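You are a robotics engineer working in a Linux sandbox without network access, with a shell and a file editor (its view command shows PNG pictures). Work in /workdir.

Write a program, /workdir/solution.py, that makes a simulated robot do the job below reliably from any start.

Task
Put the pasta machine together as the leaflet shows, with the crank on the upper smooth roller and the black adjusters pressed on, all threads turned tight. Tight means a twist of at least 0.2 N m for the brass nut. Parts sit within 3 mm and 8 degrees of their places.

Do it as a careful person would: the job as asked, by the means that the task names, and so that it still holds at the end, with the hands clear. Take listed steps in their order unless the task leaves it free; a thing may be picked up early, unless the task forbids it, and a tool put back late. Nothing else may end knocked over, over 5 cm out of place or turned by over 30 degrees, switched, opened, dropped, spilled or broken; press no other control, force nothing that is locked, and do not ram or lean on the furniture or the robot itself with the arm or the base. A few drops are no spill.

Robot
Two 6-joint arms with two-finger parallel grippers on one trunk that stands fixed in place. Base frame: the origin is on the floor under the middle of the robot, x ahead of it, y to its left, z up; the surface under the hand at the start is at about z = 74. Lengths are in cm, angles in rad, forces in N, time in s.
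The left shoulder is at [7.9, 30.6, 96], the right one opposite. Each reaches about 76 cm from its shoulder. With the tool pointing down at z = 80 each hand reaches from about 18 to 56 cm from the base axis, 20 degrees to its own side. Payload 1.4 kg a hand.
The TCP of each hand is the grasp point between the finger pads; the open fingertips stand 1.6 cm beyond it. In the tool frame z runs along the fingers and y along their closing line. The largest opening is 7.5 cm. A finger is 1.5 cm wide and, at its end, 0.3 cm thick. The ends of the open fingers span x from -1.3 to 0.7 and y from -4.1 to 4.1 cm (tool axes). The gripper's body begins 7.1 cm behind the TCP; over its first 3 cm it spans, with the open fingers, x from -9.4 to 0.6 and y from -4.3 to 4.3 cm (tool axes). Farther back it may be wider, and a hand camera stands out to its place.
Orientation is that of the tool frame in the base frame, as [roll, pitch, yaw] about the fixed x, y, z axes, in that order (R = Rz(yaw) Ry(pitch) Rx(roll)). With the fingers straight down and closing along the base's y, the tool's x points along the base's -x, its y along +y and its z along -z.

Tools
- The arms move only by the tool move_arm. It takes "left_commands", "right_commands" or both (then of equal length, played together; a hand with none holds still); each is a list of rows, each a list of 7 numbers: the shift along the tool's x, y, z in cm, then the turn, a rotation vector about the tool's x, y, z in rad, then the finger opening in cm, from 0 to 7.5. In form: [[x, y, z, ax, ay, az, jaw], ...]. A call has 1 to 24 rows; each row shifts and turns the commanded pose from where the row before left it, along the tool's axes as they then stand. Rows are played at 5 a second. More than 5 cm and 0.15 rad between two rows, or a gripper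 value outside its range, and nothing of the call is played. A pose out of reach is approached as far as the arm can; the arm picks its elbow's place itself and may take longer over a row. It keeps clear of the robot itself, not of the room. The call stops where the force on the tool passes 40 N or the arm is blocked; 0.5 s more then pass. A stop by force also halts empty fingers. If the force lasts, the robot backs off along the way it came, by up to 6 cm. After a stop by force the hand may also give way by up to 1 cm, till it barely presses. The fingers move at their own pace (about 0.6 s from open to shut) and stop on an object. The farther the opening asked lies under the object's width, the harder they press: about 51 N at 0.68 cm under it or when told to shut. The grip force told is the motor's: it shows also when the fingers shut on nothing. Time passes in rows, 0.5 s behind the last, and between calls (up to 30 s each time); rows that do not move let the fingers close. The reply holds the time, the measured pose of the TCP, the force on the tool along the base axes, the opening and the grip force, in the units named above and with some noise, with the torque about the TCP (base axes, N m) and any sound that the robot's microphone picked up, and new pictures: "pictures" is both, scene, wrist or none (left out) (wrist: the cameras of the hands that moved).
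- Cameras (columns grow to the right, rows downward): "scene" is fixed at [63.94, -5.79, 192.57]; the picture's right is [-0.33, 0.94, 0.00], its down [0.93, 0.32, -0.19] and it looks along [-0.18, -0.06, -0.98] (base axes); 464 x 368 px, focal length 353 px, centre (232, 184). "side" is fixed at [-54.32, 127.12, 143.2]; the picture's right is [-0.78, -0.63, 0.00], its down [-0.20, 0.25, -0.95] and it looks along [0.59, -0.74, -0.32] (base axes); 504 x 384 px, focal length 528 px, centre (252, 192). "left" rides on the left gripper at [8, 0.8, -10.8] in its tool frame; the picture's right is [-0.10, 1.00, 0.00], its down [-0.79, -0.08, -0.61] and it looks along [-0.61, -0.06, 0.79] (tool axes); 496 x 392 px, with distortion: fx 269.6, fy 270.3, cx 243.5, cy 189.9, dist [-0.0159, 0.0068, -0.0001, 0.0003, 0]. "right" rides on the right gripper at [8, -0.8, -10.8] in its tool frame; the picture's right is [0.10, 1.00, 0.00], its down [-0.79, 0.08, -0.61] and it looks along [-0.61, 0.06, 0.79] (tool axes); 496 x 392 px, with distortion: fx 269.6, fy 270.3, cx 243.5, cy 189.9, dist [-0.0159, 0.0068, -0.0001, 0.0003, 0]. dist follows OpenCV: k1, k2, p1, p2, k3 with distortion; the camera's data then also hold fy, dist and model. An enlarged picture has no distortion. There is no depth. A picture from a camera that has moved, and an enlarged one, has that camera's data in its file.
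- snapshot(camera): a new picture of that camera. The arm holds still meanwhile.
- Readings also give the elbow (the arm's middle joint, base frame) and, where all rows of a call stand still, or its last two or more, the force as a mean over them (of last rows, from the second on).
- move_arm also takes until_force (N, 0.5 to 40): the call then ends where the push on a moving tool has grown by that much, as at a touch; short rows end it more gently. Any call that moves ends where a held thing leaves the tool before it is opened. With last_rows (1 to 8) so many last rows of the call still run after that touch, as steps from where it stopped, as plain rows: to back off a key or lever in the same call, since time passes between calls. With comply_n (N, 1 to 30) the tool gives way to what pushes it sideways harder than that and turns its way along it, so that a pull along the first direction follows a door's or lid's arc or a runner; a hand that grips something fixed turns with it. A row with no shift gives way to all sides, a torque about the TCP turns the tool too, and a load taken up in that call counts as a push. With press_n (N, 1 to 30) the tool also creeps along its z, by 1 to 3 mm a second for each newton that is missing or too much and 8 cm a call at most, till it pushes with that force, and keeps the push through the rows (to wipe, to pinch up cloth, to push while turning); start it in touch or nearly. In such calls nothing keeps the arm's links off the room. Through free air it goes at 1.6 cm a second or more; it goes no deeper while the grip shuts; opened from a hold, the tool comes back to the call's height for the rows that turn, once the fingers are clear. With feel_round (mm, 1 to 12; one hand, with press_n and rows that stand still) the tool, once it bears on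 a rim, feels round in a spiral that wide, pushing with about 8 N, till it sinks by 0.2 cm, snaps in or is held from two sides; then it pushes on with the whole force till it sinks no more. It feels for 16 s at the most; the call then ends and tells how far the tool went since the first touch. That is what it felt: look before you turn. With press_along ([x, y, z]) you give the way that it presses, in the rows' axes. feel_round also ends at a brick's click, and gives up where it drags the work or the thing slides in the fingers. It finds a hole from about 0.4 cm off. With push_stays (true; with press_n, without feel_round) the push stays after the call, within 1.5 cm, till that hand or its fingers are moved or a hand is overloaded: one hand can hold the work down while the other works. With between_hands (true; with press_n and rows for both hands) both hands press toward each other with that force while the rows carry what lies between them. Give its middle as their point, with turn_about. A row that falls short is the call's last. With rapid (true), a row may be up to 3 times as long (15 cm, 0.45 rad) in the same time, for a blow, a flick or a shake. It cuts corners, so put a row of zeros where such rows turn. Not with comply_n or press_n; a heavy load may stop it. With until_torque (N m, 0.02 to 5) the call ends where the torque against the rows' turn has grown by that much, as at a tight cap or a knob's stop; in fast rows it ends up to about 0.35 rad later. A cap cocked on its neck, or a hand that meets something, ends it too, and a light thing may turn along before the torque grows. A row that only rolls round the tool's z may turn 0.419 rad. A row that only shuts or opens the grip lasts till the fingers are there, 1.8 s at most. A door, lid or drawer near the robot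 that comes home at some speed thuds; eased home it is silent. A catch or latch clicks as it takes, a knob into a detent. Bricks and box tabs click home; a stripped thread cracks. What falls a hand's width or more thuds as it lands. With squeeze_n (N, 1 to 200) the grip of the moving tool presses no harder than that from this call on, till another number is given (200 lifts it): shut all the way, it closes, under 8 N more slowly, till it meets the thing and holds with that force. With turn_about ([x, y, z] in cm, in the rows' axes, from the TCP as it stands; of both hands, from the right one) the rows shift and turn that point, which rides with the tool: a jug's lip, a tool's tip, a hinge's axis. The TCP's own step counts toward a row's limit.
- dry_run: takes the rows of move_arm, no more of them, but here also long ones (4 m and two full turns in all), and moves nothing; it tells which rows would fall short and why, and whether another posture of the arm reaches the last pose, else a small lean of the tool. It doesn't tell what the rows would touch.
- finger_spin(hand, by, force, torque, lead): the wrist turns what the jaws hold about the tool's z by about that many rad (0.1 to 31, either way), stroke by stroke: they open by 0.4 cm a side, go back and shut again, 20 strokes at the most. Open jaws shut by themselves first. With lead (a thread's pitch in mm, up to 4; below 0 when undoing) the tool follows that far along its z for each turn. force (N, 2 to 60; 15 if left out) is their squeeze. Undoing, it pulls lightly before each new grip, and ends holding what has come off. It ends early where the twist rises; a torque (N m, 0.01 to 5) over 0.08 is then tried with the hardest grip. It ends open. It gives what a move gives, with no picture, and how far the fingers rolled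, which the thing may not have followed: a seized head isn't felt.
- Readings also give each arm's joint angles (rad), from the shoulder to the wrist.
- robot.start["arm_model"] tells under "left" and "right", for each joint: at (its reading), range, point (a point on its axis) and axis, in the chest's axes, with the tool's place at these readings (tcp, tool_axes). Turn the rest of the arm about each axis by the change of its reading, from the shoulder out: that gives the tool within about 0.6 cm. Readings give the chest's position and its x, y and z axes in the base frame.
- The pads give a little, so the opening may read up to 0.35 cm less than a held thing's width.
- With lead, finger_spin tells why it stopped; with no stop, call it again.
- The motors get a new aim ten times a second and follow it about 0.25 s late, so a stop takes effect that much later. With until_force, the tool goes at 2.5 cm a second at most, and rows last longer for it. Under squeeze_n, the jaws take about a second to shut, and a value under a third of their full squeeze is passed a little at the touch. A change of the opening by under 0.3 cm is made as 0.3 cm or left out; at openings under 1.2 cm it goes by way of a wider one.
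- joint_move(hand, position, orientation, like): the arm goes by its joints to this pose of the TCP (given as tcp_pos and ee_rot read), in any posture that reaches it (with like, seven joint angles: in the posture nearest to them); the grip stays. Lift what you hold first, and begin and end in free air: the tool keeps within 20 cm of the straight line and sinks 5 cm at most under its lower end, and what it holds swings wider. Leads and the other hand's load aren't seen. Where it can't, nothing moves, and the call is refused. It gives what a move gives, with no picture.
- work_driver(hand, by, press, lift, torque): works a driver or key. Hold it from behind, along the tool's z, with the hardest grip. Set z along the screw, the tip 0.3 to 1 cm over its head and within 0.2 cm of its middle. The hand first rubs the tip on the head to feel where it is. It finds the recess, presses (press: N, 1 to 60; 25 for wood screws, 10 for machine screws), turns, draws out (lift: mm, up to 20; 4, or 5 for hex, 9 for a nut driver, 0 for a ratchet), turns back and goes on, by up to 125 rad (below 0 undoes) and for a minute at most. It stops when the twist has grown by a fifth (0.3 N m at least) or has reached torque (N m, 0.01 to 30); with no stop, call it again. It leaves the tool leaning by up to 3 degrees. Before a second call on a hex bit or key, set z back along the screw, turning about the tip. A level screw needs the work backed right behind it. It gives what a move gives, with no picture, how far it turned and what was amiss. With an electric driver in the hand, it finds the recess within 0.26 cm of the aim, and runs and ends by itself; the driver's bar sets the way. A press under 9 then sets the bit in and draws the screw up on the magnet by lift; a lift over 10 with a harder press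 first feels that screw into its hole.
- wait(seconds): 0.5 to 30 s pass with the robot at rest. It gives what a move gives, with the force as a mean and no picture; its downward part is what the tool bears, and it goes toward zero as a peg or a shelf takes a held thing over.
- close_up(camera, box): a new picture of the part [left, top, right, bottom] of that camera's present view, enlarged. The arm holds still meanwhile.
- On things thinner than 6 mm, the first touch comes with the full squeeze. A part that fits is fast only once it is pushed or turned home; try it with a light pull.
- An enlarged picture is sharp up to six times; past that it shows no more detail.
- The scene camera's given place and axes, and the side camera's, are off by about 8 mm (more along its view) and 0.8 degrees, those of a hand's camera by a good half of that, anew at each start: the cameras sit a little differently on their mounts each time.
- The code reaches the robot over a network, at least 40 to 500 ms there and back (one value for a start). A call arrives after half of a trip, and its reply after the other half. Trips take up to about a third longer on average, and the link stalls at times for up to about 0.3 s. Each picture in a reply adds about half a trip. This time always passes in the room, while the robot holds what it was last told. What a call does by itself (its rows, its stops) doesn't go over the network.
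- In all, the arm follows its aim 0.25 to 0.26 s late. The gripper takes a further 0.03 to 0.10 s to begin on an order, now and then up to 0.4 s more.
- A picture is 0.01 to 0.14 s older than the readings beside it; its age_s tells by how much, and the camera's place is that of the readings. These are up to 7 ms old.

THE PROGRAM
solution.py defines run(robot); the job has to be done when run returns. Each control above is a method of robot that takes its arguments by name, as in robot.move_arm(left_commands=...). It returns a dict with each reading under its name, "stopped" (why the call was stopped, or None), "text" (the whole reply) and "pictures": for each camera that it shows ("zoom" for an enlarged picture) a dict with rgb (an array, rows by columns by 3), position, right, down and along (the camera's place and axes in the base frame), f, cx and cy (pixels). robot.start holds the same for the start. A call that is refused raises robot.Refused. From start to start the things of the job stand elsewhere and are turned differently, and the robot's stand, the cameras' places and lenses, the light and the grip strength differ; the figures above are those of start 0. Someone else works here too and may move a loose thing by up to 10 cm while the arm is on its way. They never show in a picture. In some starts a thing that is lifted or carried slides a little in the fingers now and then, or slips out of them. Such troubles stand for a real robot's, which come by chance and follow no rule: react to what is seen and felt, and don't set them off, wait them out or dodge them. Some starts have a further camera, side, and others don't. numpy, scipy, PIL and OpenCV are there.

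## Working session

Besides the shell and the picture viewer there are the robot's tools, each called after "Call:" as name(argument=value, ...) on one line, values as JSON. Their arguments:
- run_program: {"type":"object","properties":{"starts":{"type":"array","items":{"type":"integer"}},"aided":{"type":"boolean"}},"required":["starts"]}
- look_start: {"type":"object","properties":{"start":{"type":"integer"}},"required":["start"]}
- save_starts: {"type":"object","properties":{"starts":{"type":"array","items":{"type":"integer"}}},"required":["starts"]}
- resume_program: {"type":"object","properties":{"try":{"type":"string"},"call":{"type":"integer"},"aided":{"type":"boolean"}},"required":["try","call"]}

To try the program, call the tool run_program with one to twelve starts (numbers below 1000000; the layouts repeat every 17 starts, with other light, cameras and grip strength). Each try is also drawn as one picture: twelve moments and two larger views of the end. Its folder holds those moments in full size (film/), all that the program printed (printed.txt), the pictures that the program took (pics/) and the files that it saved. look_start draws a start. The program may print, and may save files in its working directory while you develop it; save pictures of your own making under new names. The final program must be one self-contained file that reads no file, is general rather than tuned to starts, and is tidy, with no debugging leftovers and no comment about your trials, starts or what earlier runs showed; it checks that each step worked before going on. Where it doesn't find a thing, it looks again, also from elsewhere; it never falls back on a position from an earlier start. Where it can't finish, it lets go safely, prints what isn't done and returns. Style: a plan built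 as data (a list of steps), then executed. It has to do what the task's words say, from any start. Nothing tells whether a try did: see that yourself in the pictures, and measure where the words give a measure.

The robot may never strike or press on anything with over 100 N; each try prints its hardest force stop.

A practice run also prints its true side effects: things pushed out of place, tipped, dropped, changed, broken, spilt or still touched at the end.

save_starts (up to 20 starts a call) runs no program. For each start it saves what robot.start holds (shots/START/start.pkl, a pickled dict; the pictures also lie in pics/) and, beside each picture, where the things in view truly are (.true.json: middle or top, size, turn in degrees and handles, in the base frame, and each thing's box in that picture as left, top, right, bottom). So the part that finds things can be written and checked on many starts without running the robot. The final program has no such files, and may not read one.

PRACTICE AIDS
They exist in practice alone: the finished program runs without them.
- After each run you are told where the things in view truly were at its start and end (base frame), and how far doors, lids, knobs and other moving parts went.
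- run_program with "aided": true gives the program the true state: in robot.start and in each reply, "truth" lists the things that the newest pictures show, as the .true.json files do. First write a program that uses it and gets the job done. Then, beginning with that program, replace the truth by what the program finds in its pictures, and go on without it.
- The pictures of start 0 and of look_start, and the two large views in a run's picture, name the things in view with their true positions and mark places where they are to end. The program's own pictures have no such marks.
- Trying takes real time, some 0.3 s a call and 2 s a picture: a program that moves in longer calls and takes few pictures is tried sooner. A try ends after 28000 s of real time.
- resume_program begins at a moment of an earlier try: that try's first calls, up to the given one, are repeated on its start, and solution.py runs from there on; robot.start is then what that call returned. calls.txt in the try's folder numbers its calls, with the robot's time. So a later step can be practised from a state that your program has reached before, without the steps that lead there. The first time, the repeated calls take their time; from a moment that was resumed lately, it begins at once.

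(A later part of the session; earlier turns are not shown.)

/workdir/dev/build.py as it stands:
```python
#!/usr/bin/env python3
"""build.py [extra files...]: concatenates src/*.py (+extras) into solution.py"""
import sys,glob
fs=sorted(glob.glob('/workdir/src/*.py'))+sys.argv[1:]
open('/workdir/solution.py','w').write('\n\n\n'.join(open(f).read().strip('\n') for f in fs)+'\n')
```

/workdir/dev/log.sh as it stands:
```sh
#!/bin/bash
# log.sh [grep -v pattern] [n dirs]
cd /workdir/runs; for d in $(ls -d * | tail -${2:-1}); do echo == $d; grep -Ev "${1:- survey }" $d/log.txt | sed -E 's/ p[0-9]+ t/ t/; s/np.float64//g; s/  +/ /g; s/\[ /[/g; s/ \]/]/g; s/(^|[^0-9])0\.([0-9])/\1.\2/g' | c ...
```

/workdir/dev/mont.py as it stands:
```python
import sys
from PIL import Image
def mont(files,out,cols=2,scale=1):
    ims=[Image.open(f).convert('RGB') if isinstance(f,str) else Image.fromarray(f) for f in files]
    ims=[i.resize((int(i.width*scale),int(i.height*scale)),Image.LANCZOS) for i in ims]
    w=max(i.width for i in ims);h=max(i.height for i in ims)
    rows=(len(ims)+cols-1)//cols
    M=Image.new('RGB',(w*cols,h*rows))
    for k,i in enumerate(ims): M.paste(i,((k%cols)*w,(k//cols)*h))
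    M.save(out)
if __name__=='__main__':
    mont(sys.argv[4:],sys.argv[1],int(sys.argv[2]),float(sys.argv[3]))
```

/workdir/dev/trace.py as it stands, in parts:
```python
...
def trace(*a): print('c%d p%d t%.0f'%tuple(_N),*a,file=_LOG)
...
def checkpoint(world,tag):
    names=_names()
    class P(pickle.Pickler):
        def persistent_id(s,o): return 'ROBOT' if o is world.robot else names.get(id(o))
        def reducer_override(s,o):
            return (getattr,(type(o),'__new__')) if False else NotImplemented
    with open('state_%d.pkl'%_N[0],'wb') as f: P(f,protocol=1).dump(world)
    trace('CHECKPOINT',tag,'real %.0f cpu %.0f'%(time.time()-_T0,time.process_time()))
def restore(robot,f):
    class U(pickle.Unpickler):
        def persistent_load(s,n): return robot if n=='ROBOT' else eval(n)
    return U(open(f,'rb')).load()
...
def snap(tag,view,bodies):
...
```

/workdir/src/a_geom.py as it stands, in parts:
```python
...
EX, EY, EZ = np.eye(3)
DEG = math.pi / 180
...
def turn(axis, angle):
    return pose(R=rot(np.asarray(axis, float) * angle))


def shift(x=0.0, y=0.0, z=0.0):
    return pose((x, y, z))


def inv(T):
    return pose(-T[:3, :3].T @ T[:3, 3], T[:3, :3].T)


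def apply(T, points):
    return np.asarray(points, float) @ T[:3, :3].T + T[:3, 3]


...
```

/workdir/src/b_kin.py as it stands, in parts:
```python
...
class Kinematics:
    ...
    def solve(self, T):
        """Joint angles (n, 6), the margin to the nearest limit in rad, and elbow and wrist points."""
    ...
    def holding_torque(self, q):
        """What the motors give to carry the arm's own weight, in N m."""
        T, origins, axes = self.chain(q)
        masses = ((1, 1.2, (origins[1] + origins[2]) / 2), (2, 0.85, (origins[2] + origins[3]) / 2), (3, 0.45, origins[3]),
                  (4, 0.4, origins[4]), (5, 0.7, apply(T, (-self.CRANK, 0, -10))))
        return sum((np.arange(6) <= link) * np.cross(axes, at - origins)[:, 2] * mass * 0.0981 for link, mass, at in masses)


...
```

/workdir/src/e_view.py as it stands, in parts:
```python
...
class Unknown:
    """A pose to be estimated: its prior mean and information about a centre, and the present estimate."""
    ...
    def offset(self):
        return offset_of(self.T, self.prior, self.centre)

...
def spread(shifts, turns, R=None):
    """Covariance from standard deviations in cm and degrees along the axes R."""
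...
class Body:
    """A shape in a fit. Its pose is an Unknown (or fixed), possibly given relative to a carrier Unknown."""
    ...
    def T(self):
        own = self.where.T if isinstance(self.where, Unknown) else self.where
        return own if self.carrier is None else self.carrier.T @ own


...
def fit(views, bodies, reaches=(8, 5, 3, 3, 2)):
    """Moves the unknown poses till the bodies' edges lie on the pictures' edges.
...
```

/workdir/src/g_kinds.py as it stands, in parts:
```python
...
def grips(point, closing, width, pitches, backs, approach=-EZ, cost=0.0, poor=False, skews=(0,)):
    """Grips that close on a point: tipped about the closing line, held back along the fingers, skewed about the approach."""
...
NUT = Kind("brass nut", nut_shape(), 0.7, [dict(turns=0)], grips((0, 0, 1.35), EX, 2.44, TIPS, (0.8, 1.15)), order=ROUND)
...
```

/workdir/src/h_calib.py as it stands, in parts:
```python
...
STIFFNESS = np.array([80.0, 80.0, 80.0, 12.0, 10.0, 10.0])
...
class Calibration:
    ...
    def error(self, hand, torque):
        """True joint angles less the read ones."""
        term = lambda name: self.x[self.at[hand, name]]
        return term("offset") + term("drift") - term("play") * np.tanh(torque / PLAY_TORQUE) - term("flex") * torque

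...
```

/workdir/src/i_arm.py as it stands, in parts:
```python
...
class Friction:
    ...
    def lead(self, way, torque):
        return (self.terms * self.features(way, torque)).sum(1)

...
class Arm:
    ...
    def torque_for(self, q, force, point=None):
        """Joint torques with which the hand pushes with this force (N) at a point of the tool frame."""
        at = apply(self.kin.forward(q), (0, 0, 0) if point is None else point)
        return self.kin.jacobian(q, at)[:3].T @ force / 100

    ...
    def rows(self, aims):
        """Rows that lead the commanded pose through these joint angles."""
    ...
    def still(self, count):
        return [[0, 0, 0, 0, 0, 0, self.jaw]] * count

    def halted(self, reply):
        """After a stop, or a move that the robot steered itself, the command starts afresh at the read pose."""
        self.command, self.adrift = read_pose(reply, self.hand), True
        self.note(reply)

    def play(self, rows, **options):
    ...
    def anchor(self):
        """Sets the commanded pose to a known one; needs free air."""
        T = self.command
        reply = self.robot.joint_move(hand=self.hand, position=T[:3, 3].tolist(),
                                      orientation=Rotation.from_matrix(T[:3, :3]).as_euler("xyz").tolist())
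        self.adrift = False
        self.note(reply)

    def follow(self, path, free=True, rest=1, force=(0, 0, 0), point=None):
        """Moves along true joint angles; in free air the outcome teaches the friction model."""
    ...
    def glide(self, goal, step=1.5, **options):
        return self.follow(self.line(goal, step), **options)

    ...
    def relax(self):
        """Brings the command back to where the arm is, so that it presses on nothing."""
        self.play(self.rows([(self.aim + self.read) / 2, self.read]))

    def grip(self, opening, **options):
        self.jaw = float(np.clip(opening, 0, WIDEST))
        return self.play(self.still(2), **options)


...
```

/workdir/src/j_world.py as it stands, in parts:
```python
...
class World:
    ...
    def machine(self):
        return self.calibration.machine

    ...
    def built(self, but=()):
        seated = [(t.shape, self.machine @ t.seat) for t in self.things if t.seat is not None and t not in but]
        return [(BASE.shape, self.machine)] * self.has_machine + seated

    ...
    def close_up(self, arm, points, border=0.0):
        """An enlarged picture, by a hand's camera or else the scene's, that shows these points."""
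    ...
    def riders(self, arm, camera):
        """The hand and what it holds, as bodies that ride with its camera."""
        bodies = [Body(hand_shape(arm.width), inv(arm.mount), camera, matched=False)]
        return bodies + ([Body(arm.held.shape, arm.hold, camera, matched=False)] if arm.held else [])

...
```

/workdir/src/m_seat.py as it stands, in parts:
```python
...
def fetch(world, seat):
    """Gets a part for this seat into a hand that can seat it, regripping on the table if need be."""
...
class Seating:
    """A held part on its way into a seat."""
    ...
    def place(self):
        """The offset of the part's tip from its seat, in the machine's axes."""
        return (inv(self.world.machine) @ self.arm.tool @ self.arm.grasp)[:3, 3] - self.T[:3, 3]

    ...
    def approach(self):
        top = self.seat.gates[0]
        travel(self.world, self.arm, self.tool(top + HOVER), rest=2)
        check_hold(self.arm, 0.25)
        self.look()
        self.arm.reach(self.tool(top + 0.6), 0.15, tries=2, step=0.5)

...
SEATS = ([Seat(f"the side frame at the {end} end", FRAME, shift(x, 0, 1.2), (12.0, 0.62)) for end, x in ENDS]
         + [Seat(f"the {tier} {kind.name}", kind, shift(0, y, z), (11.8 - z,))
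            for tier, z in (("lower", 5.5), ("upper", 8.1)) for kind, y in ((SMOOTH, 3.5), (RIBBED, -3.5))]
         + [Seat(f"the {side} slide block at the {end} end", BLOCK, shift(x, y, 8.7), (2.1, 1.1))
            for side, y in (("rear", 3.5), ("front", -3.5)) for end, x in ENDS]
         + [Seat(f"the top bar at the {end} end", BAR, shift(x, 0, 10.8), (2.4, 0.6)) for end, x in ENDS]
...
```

Call:
resume_program(try="022_start20", call=441)

```text
start 20: the program ran to its end; ended at 1011 s after 111 calls; force stops 0; side effects: none; picture: runs/023_start20/film.png
truly, at the start (base frame, cm): machine base middle [57.3, 5.9, 80.6], turned -92.0 degrees; smooth roller middle [44.0, 38.6, 76.6], turned -85.0 degrees; ribbed roller middle [50.5, 39.1, 76.6], turned -85.0 degrees; smooth roller middle [63.4, 46.7, 75.5], turned 43.0 degrees; ribbed roller middle [37.5, 38.0, 76.6], turned -85.0 degrees; slide block middle [40.6, 24.5, 75.0], turned -6.0 degrees; slide block middle [45.8, 10.5, 75.0], turned -22.0 degrees; side frame middle [60.2, -20.1, 79.9], turned -93.0 degrees; top bar middle [43.3, -20.8, 76.3], turned -88.0 degrees; slide block middle [44.4, -9.0, 75.0], turned 2.0 degrees; slide block middle [44.4, 19.4, 75.0], turned -94.0 degrees; side frame middle [59.9, -27.0, 79.9], turned -93.0 degrees; top bar middle [41.9, -26.8, 76.3], turned -103.0 degrees; gear guard middle [66.6, 26.5, 79.4], turned 119.0 degrees; crank handle middle [40.8, 1.5, 75.0], turned -90.0 degrees; brass nut middle [56.2, -12.5, 74.9], turned -134.0 degrees
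truly, at the end (base frame, cm): machine base middle [42.8, 2.5, 80.6], turned -122.0 degrees; smooth roller middle [44.4, -1.5, 79.5], turned -122.0 degrees; ribbed roller middle [38.7, 2.4, 82.1], turned -122.0 degrees; smooth roller middle [44.6, -1.4, 82.1], turned -122.0 degrees; ribbed roller middle [38.6, 2.4, 79.5], turned -122.0 degrees; slide block middle [49.2, 6.1, 83.6], turned 58.0 degrees; slide block middle [40.5, -8.0, 83.6], turned 58.0 degrees; side frame middle [46.2, 8.0, 80.3], turned -122.0 degrees; top bar middle [37.5, -6.2, 85.8], turned -122.0 degrees; slide block middle [43.2, 9.8, 83.6], turned -122.0 degrees; slide block middle [34.5, -4.3, 83.6], turned -122.0 degrees; side frame middle [37.5, -6.2, 80.3], turned -122.0 degrees; top bar middle [46.2, 8.0, 85.8], turned -122.0 degrees; gear guard middle [66.6, 26.5, 79.4], turned 119.0 degrees; crank handle middle [42.3, -45.5, 75.0], turned 150.0 degrees; brass nut middle [56.2, -12.5, 74.9], turned -134.0 degrees
```

```bash
cd /workdir; dev/log.sh; python3 dev/mont.py /tmp/m.png 3 0.8 $(ls runs/023_start20/ov/*.jpg | sed -n '1p;6p;$p')
```

```text
== 023_start20
c2 t760 range 1.6 4.9 .14349766257923968
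c4 t761 seen .8447912416412384 [-82.98 -.01 126.9]
c7 t769 0 True e0 [-.29 -.09 -.35] e1 [.34 -.11 -.34] lag [7.25 -14.97 14.22 -17.67 13.66 -27.13] exp -12 [-.08, -.06, .01] [.1, .5, 3.0] 32.4 2.4 []
c13 t784 1 True e0 [.11 -.01 .03] e1 [-.07 -.06 .08] lag [1.8 -32.94 25.63 -19.82 9.52 -32.46] exp -12 [-.09, -.14, .04] [.4, -.7, -.6] 26.4 2.35 []
c17 t792 seen .8632283880165821 [-82.98 -0. 125.62]
c20 t800 2 True e0 [-.03 -.08 .01] e1 [.02 -.06 .04] lag [3.7 -28.64 15.7 -15.93 11.54 -22.38] exp -12 [-.05, .04, .07] [1.7, -2.9, 1.8] 25.3 2.35 []
c26 t815 3 True e0 [-.06 -.13 -.15] e1 [.04 -.05 -.12] lag [3.34 -21.28 13.27 -11.8 9.63 -23.57] exp -12 [.01, .0, .07] [.6, -1.8, 2.2] 27.3 2.4 []
c30 t823 seen .8648036680845557 [-82.98 -0. 124.32]
c33 t831 4 True e0 [.03 .02 .02] e1 [-.04 -.06 .06] lag [4.05 -30.79 26.91 -19.43 -5.07 -32.3] exp -12 [-.03, -.1, .07] [1.0, -.7, 2.7] 31.9 2.4 []
c39 t846 5 True e0 [0. .02 .15] e1 [-.09 -.04 .14] lag [1.9 -29.07 16.69 -10.26 9.54 -29.49] exp -12 [-.06, -.06, .08] [1.1, -2.0, 1.4] 27.2 2.35 []
c43 t853 seen .8453047853257195 [-83. .01 123.07]
c46 t861 6 True e0 [-.01 .11 .1] e1 [-.03 -.05 .15] lag [6.27 -27.96 19.4 -11.61 -15.29 -30.39] exp -12 [-.04, -.04, .05] [1.6, -1.7, 1.4] 26.2 2.35 []
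c52 t876 7 True e0 [-.02 .18 .27] e1 [-.08 -.07 .28] lag [4.4 -27.53 9.3 -.89 -13.15 -27.4] exp -12 [-.01, -.11, .1] [1.1, -1.7, .9] 32.1 2.4 []
c56 t884 seen .8537912691510194 [-82.98 -0. 121.63]
c59 t892 8 True e0 [.07 .03 .05] e1 [-.1 -.05 .13] lag [4.95 -30.18 19.04 -10.97 -12.29 -32.46] exp -12 [-.04, -.08, .06] [4.0, -1.5, 1.1] 32.4 2.4 []
c60 t893 CHECKPOINT 8 real 346 cpu 1
c65 t907 9 True e0 [0. .01 .02] e1 [-.08 -.05 .05] lag [1.03 -31.39 21.72 -14.45 4.81 -34.51] exp -12 [-.05, -.11, .09] [1.5, -2.9, 1.5] 26.0 2.35 []
c69 t915 seen .8241149601598274 [-82.99 -.02 120.47]
c72 t923 10 True e0 [-.16 .15 -0.] e1 [.03 -.07 .08] lag [2.43 -26.18 12.98 -9.83 -5.8 -29.18] exp -12 [-.04, -.09, .07] [.5, -1.7, 3.1] 25.8 2.35 []
c76 t930 seen .8436987372545669 [-83. -.02 119.78]
c79 t938 11 True e0 [.03 .02 .03] e1 [-.07 -.06 .14] lag [1.76 -32.32 21.08 -10.61 9.7 -58.14] exp -12 [-.01, -.01, .34] [1.2, -2.7, 1.2] 29.4 2.35 []
c83 t946 seen .8215636598364242 [-83. -.03 119.46]
c85 t951 stopped left time: 950.9
left_tcp_pos: [46.7, 7.04, 88.17]
left_ee_rot: [3.133, .103, 2.607]
left_wrist_force: [-2.4, .1, -1.2]
left_moment: [.04, -.01, .06]
left_grip_width: 1.9
left_finger_force: .0
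left_joint angles: [.518, .948, .0, .82, 1.271, 1.578, -.017]
left_elbow: [26.38, 18.41, 111.4]
right
c85 t951 12 False e0 [-.08 -.04 .07] e1 [-.56 -1.13 .28] lag [-.25 .09 -.51 .55 -.45 -.12] exp -12 [.04, -.01, .06] [-2.4, .1, -1.2] .0 1.9 ['stopped in row 17 (left hand): the held thing left the tool; the commanded pos
c89 t960 seen .22795865670744858 [-82.98 -.03 118.59]
c92 t968 13 True e0 [-.62 .03 -.22] e1 [-.35 -.62 -.08] lag [2.99 -27.93 19.6 10.45 15.06 -43.26] exp -12 [-.01, .26, .26] [2.8, -3.5, .9] 40.9 2.35 []
c96 t975 seen .2263097838251999 [-83. -.01 119.61]
c98 t981 stopped left time: 980.6
left_tcp_pos: [47.44, 7.28, 88.11]
left_ee_rot: [-3.115, .12, 2.997]
left_wrist_force: [-1.8, .7, -.1]
left_moment: [.01, -.01, .1]
left_grip_width: 1.8
left_finger_force: .3
left_joint angles: [.476, .934, .0, .846, 1.239, 1.587, .328]
left_elbow: [26.6, 19.31, 111.71]
right
c98 t981 14 False e0 [-.2 -.09 -.13] e1 [-.32 -1.88 .37] lag [-.53 1.09 -2. 1.55 -1.87 .7] exp -12 [.01, -.01, .1] [-1.8, .7, -.1] .3 1.8 ['stopped in row 14 (left hand): the held thing left the tool; the commanded pose 
c102 t990 seen .22608173834322692 [-82.98 -.02 118.61]
c104 t995 stopped left time: 994.8
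left_tcp_pos: [47.75, 7.51, 88.46]
left_ee_rot: [-3.124, .129, 2.981]
left_wrist_force: [.8, .6, 1.4]
left_moment: [.0, .03, .01]
left_grip_width: .0
left_finger_force: 42.3
left_joint angles: [.475, .937, .0, .824, 1.251, 1.593, .311]
left_elbow: [26.71, 19.41, 111.6]
right_
c104 t995 15 False e0 [-.46 -.01 -.14] e1 [-.09 -2.16 .02] lag [-.25 1.47 -2.42 1.64 .17 -.53] exp -12 [.0, .03, .01] [.8, .6, 1.4] 42.3 .0 ['stopped in row 14 (left hand): the held thing left the tool; the commanded pos
c108 t1004 seen .23982657837165614 [-83.01 -.03 120.69]
c110 t1009 stopped left time: 1009.2
left_tcp_pos: [47.71, 7.51, 88.44]
left_ee_rot: [-3.13, .129, 2.934]
left_wrist_force: [1.4, .1, 2.3]
left_moment: [.0, .05, .04]
left_grip_width: .0
left_finger_force: 42.8
left_joint angles: [.478, .941, .0, .82, 1.253, 1.593, .267]
left_elbow: [26.71, 19.3, 111.61]
right_t
c110 t1009 16 False e0 [-.34 .06 -.17] e1 [-.07 -2.13 .05] lag [.13 1.06 -2.21 1.77 .77 .86] exp -12 [.0, .05, .04] [1.4, .1, 2.3] 42.8 .0 ['stopped in row 14 (left hand): the held thing left the tool; the commanded pose
c111 t1010 END real 595 cpu 3
```

View /tmp/m.png

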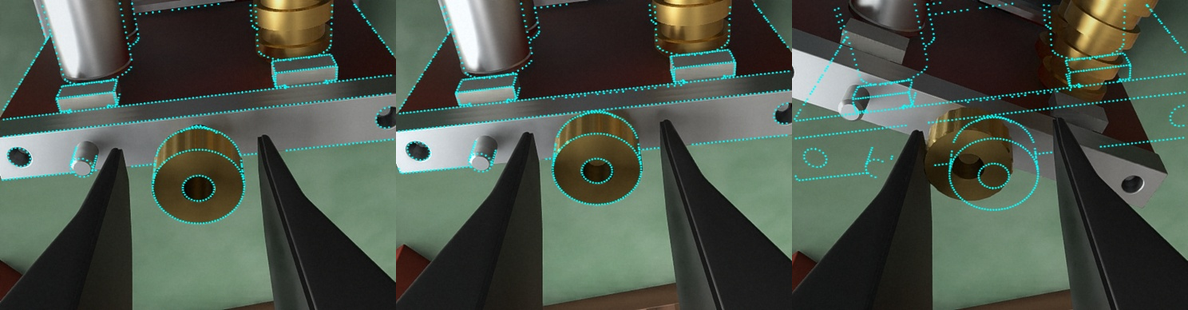

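```bash
cd /workdir
cat > /tmp/x.py <<'E'
def main(robot):
    world=restore(robot,'/workdir/runs/023_start20/state_60.pkl')
    seat=SEATS[12]; arm=world.arms['left']
    G=NUT.grips[[abs(g.T[2,2]+1)<1e-6 for g in NUT.grips].index(True)].T
    tool=lambda a,h: world.machine@seat.T@shift(z=h)@turn(EZ,-a)@G
    a0,a1,h=1.6,4.9,0.03; now=a1
    def path(a,b,ha,hb,st=.144):
        c=max(2,math.ceil(abs(b-a)/st)); return list(arm.kin.solve(np.array([tool(a+(b-a)*s,ha+(hb-ha)*s) for s in np.arange(1,c+1)/c]))[0])
    def look():
        v=world.close_up(arm,apply(world.machine@seat.T,[(0,0,1)]),4.5); cam=Unknown(v.T,spread(.15,.4)); bs=[Body(s,T) for s,T in world.built()]+world.riders(arm,cam)
        nut=Body(NUT.shape,Unknown(world.machine@seat.T@shift(z=h),spread((.03,.03,.3),1))); fit([(v,cam)],bs+[nut],(16,12,8,6,4,3,2)); snap('nut',v,bs+[nut])
        trace('  seen %.2f'%nut.support,apply(inv(world.machine),nut.T[:3,3])[2].round(3),cam.offset[3:]/DEG)
    for k in range(9,14):
        arm.follow(path(now,a0,h,h)); look(); arm.grip(2.1); now=a0; out=[]
        for b in ([a1] if k==9 else np.linspace(a0,a1,12)[1:]):
            ok=arm.follow(path(now,b,h,h,.144 if k==9 else .1),free=False,force=(0,0,-1.5)); now=b; r=arm.reply
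            out.append((b,r['left_moment'][2],(arm.aim-arm.read)[5]*1e3,*r['left_wrist_force'][:2],r['left_finger_force'],r['left_grip_width']))
            if r['left_moment'][2]>.62 or not ok: break
        trace(k,ok,'\n',np.array(out).T)
        arm.relax(); arm.grip(3.7)
        if r['left_moment'][2]>.62 or not ok: break
    look()
E
python3 dev/build.py dev/trace.py /tmp/x.py
```

```text
(no output)
```

Call:
resume_program(try="023_start20", call=501)

```text
start 20: the program ran to its end; ended at 983 s after 56 calls; force stops 0; side effects: none; picture: runs/024_start20/film.png
truly, at the start (base frame, cm): machine base middle [57.3, 5.9, 80.6], turned -92.0 degrees; smooth roller middle [44.0, 38.6, 76.6], turned -85.0 degrees; ribbed roller middle [50.5, 39.1, 76.6], turned -85.0 degrees; smooth roller middle [63.4, 46.7, 75.5], turned 43.0 degrees; ribbed roller middle [37.5, 38.0, 76.6], turned -85.0 degrees; slide block middle [40.6, 24.5, 75.0], turned -6.0 degrees; slide block middle [45.8, 10.5, 75.0], turned -22.0 degrees; side frame middle [60.2, -20.1, 79.9], turned -93.0 degrees; top bar middle [43.3, -20.8, 76.3], turned -88.0 degrees; slide block middle [44.4, -9.0, 75.0], turned 2.0 degrees; slide block middle [44.4, 19.4, 75.0], turned -94.0 degrees; side frame middle [59.9, -27.0, 79.9], turned -93.0 degrees; top bar middle [41.9, -26.8, 76.3], turned -103.0 degrees; gear guard middle [66.6, 26.5, 79.4], turned 119.0 degrees; crank handle middle [40.8, 1.5, 75.0], turned -90.0 degrees; brass nut middle [56.2, -12.5, 74.9], turned -134.0 degrees
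truly, at the end (base frame, cm): machine base middle [45.2, 1.8, 80.6], turned -94.0 degrees; smooth roller middle [48.6, -0.9, 79.5], turned -94.0 degrees; ribbed roller middle [41.7, -0.2, 82.1], turned -94.0 degrees; smooth roller middle [48.7, -0.7, 82.1], turned -94.0 degrees; ribbed roller middle [41.6, -0.2, 79.5], turned -94.0 degrees; slide block middle [49.2, 8.1, 83.6], turned 86.0 degrees; slide block middle [48.2, -8.6, 83.6], turned 86.0 degrees; side frame middle [45.7, 8.3, 80.3], turned -94.0 degrees; top bar middle [44.6, -8.3, 85.8], turned -94.0 degrees; slide block middle [42.2, 8.5, 83.6], turned -94.0 degrees; slide block middle [41.2, -8.0, 83.6], turned -94.0 degrees; side frame middle [44.6, -8.3, 80.3], turned -94.0 degrees; top bar middle [45.7, 8.3, 85.8], turned -94.0 degrees; gear guard middle [66.6, 26.5, 79.4], turned 119.0 degrees; crank handle middle [42.3, -45.5, 75.0], turned 150.0 degrees; brass nut middle [56.2, -12.5, 74.9], turned -134.0 degrees
```

```bash
cd /workdir; dev/log.sh
```

```text
== 024_start20
c3 t900 seen .84 12.105 [.07 -.19 .27]
c6 t908 9 True 
 [[4.9]
 [.04]
 [-27.49]
 [2.2]
 [-1.6]
 [26.2]
 [2.35]]
c11 t916 seen .83 12.043 [.03 -.23 .3]
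c23 t934 10 True 
 [[1.9 2.2 2.5 2.8 3.1 3.4 3.7 4. 4.3 4.6 4.9]
 [.07 .03 .04 .05 .04 .1 .05 .04 .02 0. .06]
 [-25.55 -22.82 -30.05 -24.14 -27.01 -25.14 -28.08 -25.52 -25.47 -28.89 -27.27]
 [-3.2 -2.8 -2. -3.9 -1.4 -2.7 3.7 1.2 3.6 .8 .9]
 [.4 .4 .8 1.8 -.5 .6 -2.8 -2.4 -2.1 -2.2 -1.2]
 [27.1 26.9 26.7 26.3 26.2 25.9 26.1 26.1 26.1 25.9 25.7]
 [2.38 2.38 2.35 2.35 2.35 2.35 2.35 2.35 2.35 2.35 2.35]]
c28 t942 seen .84 11.982 [0. -.22 .3]
c40 t960 11 True 
 [[1.9 2.2 2.5 2.8 3.1 3.4 3.7 4. 4.3 4.6 4.9]
 [.05 .05 .05 .09 .03 .11 .26 .25 .24 .18 .33]
 [-28.43 -29.91 -26.85 -28.75 -28.75 -36.05 -51.76 -48.52 -45.47 -44.76 -55.08]
 [-2.5 -2. -2.2 -1.4 -2.8 -4.3 2.7 3.8 1.3 3.2 2.6]
 [.3 -.2 .3 0. .1 2. -2.6 -2.4 -2.7 -2. -3.2]
 [26.5 27. 26.8 26.4 26.9 24.7 25.3 27.8 25.3 27.4 25.3]
 [2.4 2.4 2.4 2.4 2.38 2.35 2.35 2.4 2.35 2.4 2.35]]
c45 t968 seen .82 11.949 [.12 -.16 .34]
c53 t980 stopped left time: 980.5
left_tcp_pos: [46.63, 6.93, 88.03]
left_ee_rot: [3.136, .099, 2.498]
left_wrist_force: [.0, .0, .4]
left_moment: [.01, .01, -.01]
left_grip_width: 2.12
left_finger_force: .4
left_joint angles: [.525, .951, .0, .819, 1.272, 1.564, -.119]
left_elbow: [26.3, 18.21, 111.3]
right
c53 t980 12 False 
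 [[1.9 2.2 2.5 2.8 3.1 3.4 3.7]
 [.24 .21 .18 .3 .1 .05 -.01]
 [-46.36 -40.48 -38.91 -53.6 -31.92 -21.87 .88]
 [-3.5 -2.8 -4.2 -3.2 -1.4 0. 0.]
 [.7 1.3 1.6 .9 1.2 -.8 0.]
 [29.6 27.1 29.6 26.6 26.1 6.5 .4]
 [2.4 2.35 2.4 2.35 2.33 2.17 2.12]]
c56 t983 seen .86 11.978 [.32 .03 .11]
c56 t983 END real 495 cpu 2
```

```bash
cd /workdir; d=runs/023_start20/ov; python3 dev/mont.py /tmp/m.png 4 0.6 $d/0083_nut.jpg $d/0089_nut.jpg $d/0096_nut.jpg $d/0102_nut.jpg
```

```text
(no output)
```

View /tmp/m.png

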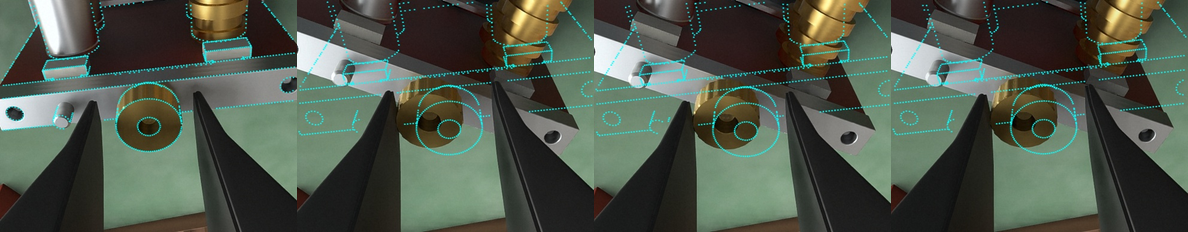

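```bash
cd /workdir
cat > /tmp/x.py <<'E'
def main(robot):
    world=restore(robot,'/workdir/runs/021_start20/state_76.pkl')
    seat=SEATS[8]
    arm,T=fetch(world,seat); s=Seating(world,arm,seat,T); s.approach(); checkpoint(world,'hover')
    rng=np.random.default_rng(0); R=world.machine[:3,:3]
    def drag(off,press,pull):
        t0=_N[2]; s.arm.glide(s.tool(2.6,off),.6); s.arm.glide(s.tool(2.0,off),.4,free=False,force=-R[:,2]*press)
        a=0.; out=[s.place.round(2).tolist()]; c=s.aside
        for k in range(12):
            if s.height<.6: break
            aims=[]; h=s.height; pts=[]
            for i in range(10):
                a+=2*math.pi/10; r=.12+.075*a/(2*math.pi)*1.5; d=np.array([math.cos(a),math.sin(a),0]); t=np.array([-d[1],d[0],0])
                pts.append((arm.kin.solve(s.tool(h,c+r*d))[0][0],R@(pull*t-EZ*press)))
            stuck,way=arm.q,np.zeros(6)
            for q,F in pts:
                dr=np.abs(q-stuck)>.0008; way=np.where(dr,np.sign(q-stuck),way); stuck=np.where(dr,q,stuck)
                own=arm.kin.holding_torque(q); ex=arm.torque_for(q,F); lead=arm.friction.lead(way,own+ex)+ex/STIFFNESS
                aims.append(stuck-world.calibration.error(arm.hand,own+STIFFNESS*lead)+lead)
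            arm.play(arm.rows(aims)); out.append(s.place.round(2).tolist())
            if s.height<h-.5: c=s.aside; a=0
        trace('DRAG',press,pull,off,'t %.0f'%(_N[2]-t0),out)
    def feel(off):
        t0=_N[2]; s.arm.glide(s.tool(2.6,off),.6); s.arm.glide(s.tool(1.8,off),.4,free=False); out=[s.place.round(2).tolist()]
        for k in range(2):
            if s.height<.6: break
            r=robot.move_arm(**{arm.hand+'_commands':arm.still(2)},press_n=8,feel_round=6,press_along=(arm.tool[:3,:3].T@-EZ).tolist()); arm.halted(r); out.append(s.place.round(2).tolist()); trace(r['text'].split('chest axes')[1][60:400].replace('\n',' | '))
        trace('FEEL',off,'t %.0f'%(_N[2]-t0),out)
    def out():
        arm.glide(s.tool(s.height,s.aside),free=False); arm.glide(s.tool(4,s.aside),.8,free=False)
        if arm.adrift: arm.anchor()
        s.look()
    offs=[np.array([.3*math.cos(a),.3*math.sin(a)-.15,0]) for a in (0,1.57,3.14,4.7)]
    for off in offs: drag(off,4,1.2); out()
    for off in offs: drag(off,2.5,0.6); out()
    for off in offs[:3]: feel(off); out()
E
python3 dev/build.py dev/trace.py /tmp/x.py
```

```text
(no output)
```

Call:
resume_program(try="021_start20", call=283)

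```text
start 20: the program ran to its end; ended at 853 s after 143 calls; force stops 0; side effects: pm block2 is still touched; picture: runs/025_start20/film.png
truly, at the start (base frame, cm): machine base middle [57.3, 5.9, 80.6], turned -92.0 degrees; smooth roller middle [44.0, 38.6, 76.6], turned -85.0 degrees; ribbed roller middle [50.5, 39.1, 76.6], turned -85.0 degrees; smooth roller middle [63.4, 46.7, 75.5], turned 43.0 degrees; ribbed roller middle [37.5, 38.0, 76.6], turned -85.0 degrees; slide block middle [40.6, 24.5, 75.0], turned -6.0 degrees; slide block middle [45.8, 10.5, 75.0], turned -22.0 degrees; side frame middle [60.2, -20.1, 79.9], turned -93.0 degrees; top bar middle [43.3, -20.8, 76.3], turned -88.0 degrees; slide block middle [44.4, -9.0, 75.0], turned 2.0 degrees; slide block middle [44.4, 19.4, 75.0], turned -94.0 degrees; side frame middle [59.9, -27.0, 79.9], turned -93.0 degrees; top bar middle [41.9, -26.8, 76.3], turned -103.0 degrees; gear guard middle [66.6, 26.5, 79.4], turned 119.0 degrees; crank handle middle [40.8, 1.5, 75.0], turned -90.0 degrees; brass nut middle [56.2, -12.5, 74.9], turned -134.0 degrees
truly, at the end (base frame, cm): machine base middle [45.3, 1.8, 80.6], turned -94.0 degrees; smooth roller middle [48.6, -0.9, 79.5], turned -94.0 degrees; ribbed roller middle [41.7, -0.2, 82.1], turned -94.0 degrees; smooth roller middle [48.7, -0.7, 82.1], turned -94.0 degrees; ribbed roller middle [41.6, -0.2, 79.5], turned -94.0 degrees; slide block middle [49.2, 8.1, 83.6], turned 86.0 degrees; slide block middle [48.2, -8.5, 83.6], turned 86.0 degrees; side frame middle [45.7, 8.3, 80.3], turned -94.0 degrees; top bar middle [43.3, -20.8, 76.3], turned -88.0 degrees; slide block middle [42.2, 9.3, 88.6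], turned -94.0 degrees; slide block middle [44.4, 19.4, 75.0], turned -94.0 degrees; side frame middle [44.6, -8.3, 80.3], turned -94.0 degrees; top bar middle [41.9, -26.8, 76.3], turned -103.0 degrees; gear guard middle [66.6, 26.5, 79.4], turned 119.0 degrees; crank handle middle [42.3, -45.5, 75.0], turned 150.0 degrees; brass nut middle [56.2, -12.5, 74.9], turned -134.0 degrees
```

```bash
cd /workdir; grep -v -E "sight|held" runs/025_start20/log.txt | sed -E 's/, / /g; s/(^|[^0-9])0\.([0-9])/\1.\2/g' | cut -c1-420; grep -E "sight|held" runs/025_start20/log.txt | tail -4
```

```text
c3 p1 t493 thing slide block score .86 [-.09 -.31 -.02] turn 1.0 [ 52.87 -40.67  75.04]
c3 p1 t493 pick right slide block off .32 1.0 room .95 margin .96
c12 p3 t509 CHECKPOINT hover real 174 cpu 2
c26 p3 t543 DRAG 4 1.2 [ .3  -.15  0.  ] t 33 [[.63 -.25 1.6] [.72 -.21 1.34] [.75 -.21 1.32] [.83 -.2 1.35] [.76 -.21 1.34] [.75 -.2 1.33] [.78 -.19 1.33] [.89 -.14 1.32] [.82 -.18 1.34] [.91 -.19 1.33] [1.16 -.16 1.32] [1.18 -.15 1.3] [1.32 -.11 1.3]]
c43 p4 t580 DRAG 4 1.2 [0.   .15 0.  ] t 35 [[.5 -.23 1.38] [.54 -.19 1.35] [.53 -.2 1.33] [.53 -.22 1.34] [.51 -.22 1.33] [.51 -.22 1.33] [.57 -.19 1.32] [.57 -.19 1.31] [.67 -.19 1.3] [.7 -.19 1.31] [.99 -.13 1.29] [1.0 -.11 1.31] [.89 -.19 1.29]]
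c49 p5 t589 DRAG 4 1.2 [-.3  -.15  0.  ] t 6 [[-.07 -.25 1.31] [.06 -.22 .13]]
c62 p6 t616 DRAG 4 1.2 [-0.   -.45  0.  ] t 24 [[.27 -.58 2.22] [.32 -.55 2.21] [.31 -.55 2.2] [.3 -.55 2.23] [.21 -.74 2.23] [.31 -.82 2.24] [.48 -.92 2.24] [.15 -.27 .95] [-.02 -.17 .14]]
c79 p7 t654 DRAG 2.5 .6 [ .3  -.15  0.  ] t 34 [[.41 -.26 1.95] [.57 -.17 1.36] [.59 -.16 1.34] [.57 -.17 1.34] [.56 -.16 1.33] [.54 -.19 1.32] [.51 -.17 1.33] [.53 -.16 1.32] [.65 -.14 1.33] [.85 -.15 1.31] [.98 -.14 1.31] [1.06 -.16 1.33] [1.19 -.11 1.32]]
c93 p8 t684 DRAG 2.5 .6 [0.   .15 0.  ] t 27 [[.35 -.16 1.38] [.37 -.12 1.34] [.35 -.14 1.32] [.32 -.13 1.31] [.36 -.12 1.33] [.45 -.13 1.34] [.35 -.12 1.31] [.39 -.12 1.33] [.12 -.13 1.3] [.08 -.17 .16]]
c99 p9 t693 DRAG 2.5 .6 [-.3  -.15  0.  ] t 6 [[.07 -.07 1.03] [.05 -.13 .1]]
c116 p10 t731 DRAG 2.5 .6 [-0.   -.45  0.  ] t 35 [[.14 -.56 2.2] [.15 -.53 2.18] [.19 -.55 2.18] [.29 -.71 2.21] [.75 -.11 1.35] [.77 -.1 1.33] [.74 -.08 1.3] [.72 -.09 1.31] [.73 -.08 1.31] [.72 -.09 1.3] [.88 -.07 1.31] [.89 -.07 1.3] [1.06 -.08 1.3]]
c122 p11 t755 
c123 p11 t772  1.0]]
c123 p11 t772 FEEL [ .3  -.15  0.  ] t 38 [[.34 -.09 1.79] [.12 -.21 1.08] [.24 -.0 1.05]]
c131 p12 t805  1.0]]
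c131 p12 t805 FEEL [0.   .15 0.  ] t 29 [[-.15 .22 2.08] [-.31 .09 1.38] [-.42 .12 1.15]]
c138 p13 t831  1.0]]
c139 p13 t848 
c139 p13 t848 FEEL [-.3  -.15  0.  ] t 39 [[-.45 -.0 2.21] [-.69 .19 1.18] [-.89 -.08 1.3]]
c143 p14 t852 END real 966 cpu 5
c135 p13 t809 sight right support 0.80 seen 522 strain 0.3 [-0.01 -0.   -0.02] [-0.02  0.03  0.  ]
c135 p13 t809 held slide block support 0.79 seen 118 [ 0.01 -0.   -0.01] [ 0.03  0.2  -0.06] width 2.27
c143 p14 t852 sight right support 0.80 seen 444 strain 1.2 [-0.02  0.03  0.02] [ 0.09 -0.01  0.02]
c143 p14 t852 held slide block support 0.84 seen 134 [-0.01  0.   -0.01] [ 0.08  0.5  -0.03] width 2.27
```

```bash
cd /workdir; wc -l src/* dev/*.py; cat src/m_seat*
```

```text
    85 src/a_geom.py
    86 src/b_kin.py
   177 src/c_shape.py
   114 src/d_parts.py
   293 src/e_view.py
   167 src/f_find.py
    80 src/g_kinds.py
   104 src/h_calib.py
   248 src/i_arm.py
   271 src/j_world.py
   173 src/k_motion.py
   155 src/l_plan.py
    86 src/m_handle.py
   154 src/m_seat.py
   130 src/n_job.py
     5 dev/build.py
   104 dev/lib.py
    12 dev/mont.py
    41 dev/rig.py
    38 dev/t_plan.py
     9 dev/t_show.py
    26 dev/t_survey.py
    44 dev/trace.py
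  2602 total
# ---------------------------------------------------------------- seating a part in the machine

class Seat:
    """Where a part belongs in the machine's frame, and the straight way in."""

    def __init__(self, name, kind, T, gates, out=EZ, most_lean=math.pi):
        self.name, self.kind, self.T, self.gates, self.out, self.most_lean = name, kind, T, gates, out, most_lean

    def way(self, world):
        return world.machine[:3, :3] @ self.out * (self.gates[0] + HOVER)


HOVER = 1.2
PROBES = [(0.0, 0.0)] + [(r * math.cos(a), r * math.sin(a)) for r, angles in ((0.22, range(0, 360, 60)), (0.42, range(30, 390, 40)))
                         for a in np.radians(angles)]


def fetch(world, seat):
    """Gets a part for this seat into a hand that can seat it, regripping on the table if need be."""
    for _ in range(8):
        options = []
        for thing in world.loose(seat.kind):
            goal = Station(world, thing, world.machine @ seat.T, seat.way(world), True, seat.most_lean)
            chain = plan_move(world, thing, [goal])
            if chain:
                options.append((len(chain), len(options), thing, chain))
                if len(chain) == 1:
                    break
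        if not options:
            raise Trouble(f"no hand can get at a {seat.kind.name}")
        _, _, thing, chain = min(options)
        start, column, station = chain[0]
        arm, T, grip = start.choice(column)
        if pick(world, use(world, arm), thing, T, grip):
            if station.final:
                return arm, station.choice(column)[1]
            put_down(world, arm, station.choice(column)[1])
    raise Trouble(f"no grip works for the {seat.kind.name}")


class Seating:
    """A held part on its way into a seat."""

    def __init__(self, world, arm, seat, T):
        self.world, self.arm, self.seat = world, arm, seat
        self.T = seat.kind.twin_nearest(seat.T, inv(world.machine) @ T)

    def tool(self, height, aside=(0, 0, 0)):
        """The tool's pose with the part at this height over its seat."""
        return self.world.machine @ moved(self.T, height * self.seat.out + aside) @ inv(self.arm.grasp)

    @property
    def place(self):
        """The offset of the part's tip from its seat, in the machine's axes."""
        return (inv(self.world.machine) @ self.arm.tool @ self.arm.grasp)[:3, 3] - self.T[:3, 3]

    @property
    def height(self):
        return self.place @ self.seat.out

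    @property
    def aside(self):
        return self.place - self.height * self.seat.out

    @property
    def tilt(self):
        return rotvec(inv(self.world.machine) @ self.arm.tool @ self.arm.grasp @ inv(self.T))

    def look(self):
        world, arm = self.world, self.arm
        points = np.vstack([apply(arm.tool @ arm.grasp, arm.held.shape.corners), apply(world.machine @ self.seat.T, [(-5, -7, -4), (5, 7, 2), (5, -7, -4), (-5, 7, 2)])])
        view = world.close_up(arm, points, 1.0)
        seen = world.sight_machine(arm, view)
        return world.sight_held(arm, view, [arm.grasp], 0.5) > 0.4 and seen

    def lower(self, height, aside, step=0.6):
        self.arm.glide(self.tool(height, aside), step, free=False)
        check_hold(self.arm, 0.25)
        trace("  lower %.1f" % height, aside, "->", self.place, self.tilt / DEG, self.arm.reply[self.arm.hand + "_wrist_force"])

    def approach(self):
        top = self.seat.gates[0]
        travel(self.world, self.arm, self.tool(top + HOVER), rest=2)
        check_hold(self.arm, 0.25)
        self.look()
        self.arm.reach(self.tool(top + 0.6), 0.15, tries=2, step=0.5)

    def pass_gate(self, gate, aside):
        """Tries round a place, pressing lightly each time, till the part sinks past a height at which it can catch."""
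        across = np.array([axis for axis in np.eye(3) if not axis @ self.seat.out])
        for probe in PROBES:
            here = aside + probe @ across
            if any(probe):
                self.lower(gate + 0.5, here)
            self.lower(gate - 1.5, here, 0.45)
            if self.height < gate - min(0.6 * gate, 0.75):
                return
        raise Trouble(f"{self.seat.name} does not go in")

    def insert(self):
        aside = np.zeros(3)
        for gate in self.seat.gates:
            while self.height > gate + 1.0:
                self.lower(max(gate + 0.5, self.height - 4), aside, 0.9)
                aside = (aside + self.aside) / 2
            if self.height > gate - min(0.6 * gate, 0.75):
                self.pass_gate(gate, aside)
                aside = self.aside
        while self.height > 1.5:
            before = self.height
            self.lower(max(0.0, before - 3), aside, 0.9)
            if self.height > before - 0.3:
                raise Trouble(f"{self.seat.name} jams")
        self.arm.load = 0.0
        self.lower(-1.3, self.aside, 0.45)

    def release(self):
        thing = self.arm.held
        thing.seat = self.T
        let_go(self.world, self.arm, self.arm.width + RELEASE + 0.1)
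        return thing


def inspect(world, arm, thing):
    """How far, in cm and rad, a hand's camera shows a part from its seat, and how clearly."""
    T = world.machine @ thing.seat
    view = world.close_up(arm, apply(T, thing.shape.corners), 4.0)
    rows = world.calibration.hand_rows(arm.hand, arm.kin, arm.q, arm.torque, view.T)
    camera = Unknown(view.T, world.calibration.expect(rows) + spread(0.15, 0.3))
    others = [Body(shape, P) for shape, P in world.built([thing])] + world.riders(arm, camera)
    fit([(view, camera)], others + [Body(thing.shape, T, matched=False)], (12, 8, 5, 3, 2))
    body = Body(thing.shape, Unknown(T, spread(0.3, 3)))
    fit([(view, camera)], others + [body], (12, 8, 6, 4, 3, 2))
    R = world.machine[:3, :3]
    trace("inspect", thing.kind.name, "support %.2f seen %d" % (body.support, body.seen), R.T @ body.where.offset[:3], R.T @ body.where.offset[3:] / DEG, "sd", np.sqrt(np.diag(body.where.cov))[:3])
    snap("inspect", view, others + [body])


def install(world, seat):
    arm, T = fetch(world, seat)
    seating = Seating(world, arm, seat, T)
    seating.approach()
    seating.insert()
    inspect(world, arm, seating.release())


ENDS = (("guard", -ROD), ("crank", ROD))
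SEATS = ([Seat(f"the side frame at the {end} end", FRAME, shift(x, 0, 1.2), (12.0, 0.62)) for end, x in ENDS]
         + [Seat(f"the {tier} {kind.name}", kind, shift(0, y, z), (11.8 - z,))
            for tier, z in (("lower", 5.5), ("upper", 8.1)) for kind, y in ((SMOOTH, 3.5), (RIBBED, -3.5))]
         + [Seat(f"the {side} slide block at the {end} end", BLOCK, shift(x, y, 8.7), (2.1, 1.1))
            for side, y in (("rear", 3.5), ("front", -3.5)) for end, x in ENDS]
         + [Seat(f"the top bar at the {end} end", BAR, shift(x, 0, 10.8), (2.4, 0.6)) for end, x in ENDS]
         + [Seat(f"the brass nut at the {end} end", NUT, shift(x, 0, 12.0), (1.2,), most_lean=2 * DEG) for end, x in ENDS])
```

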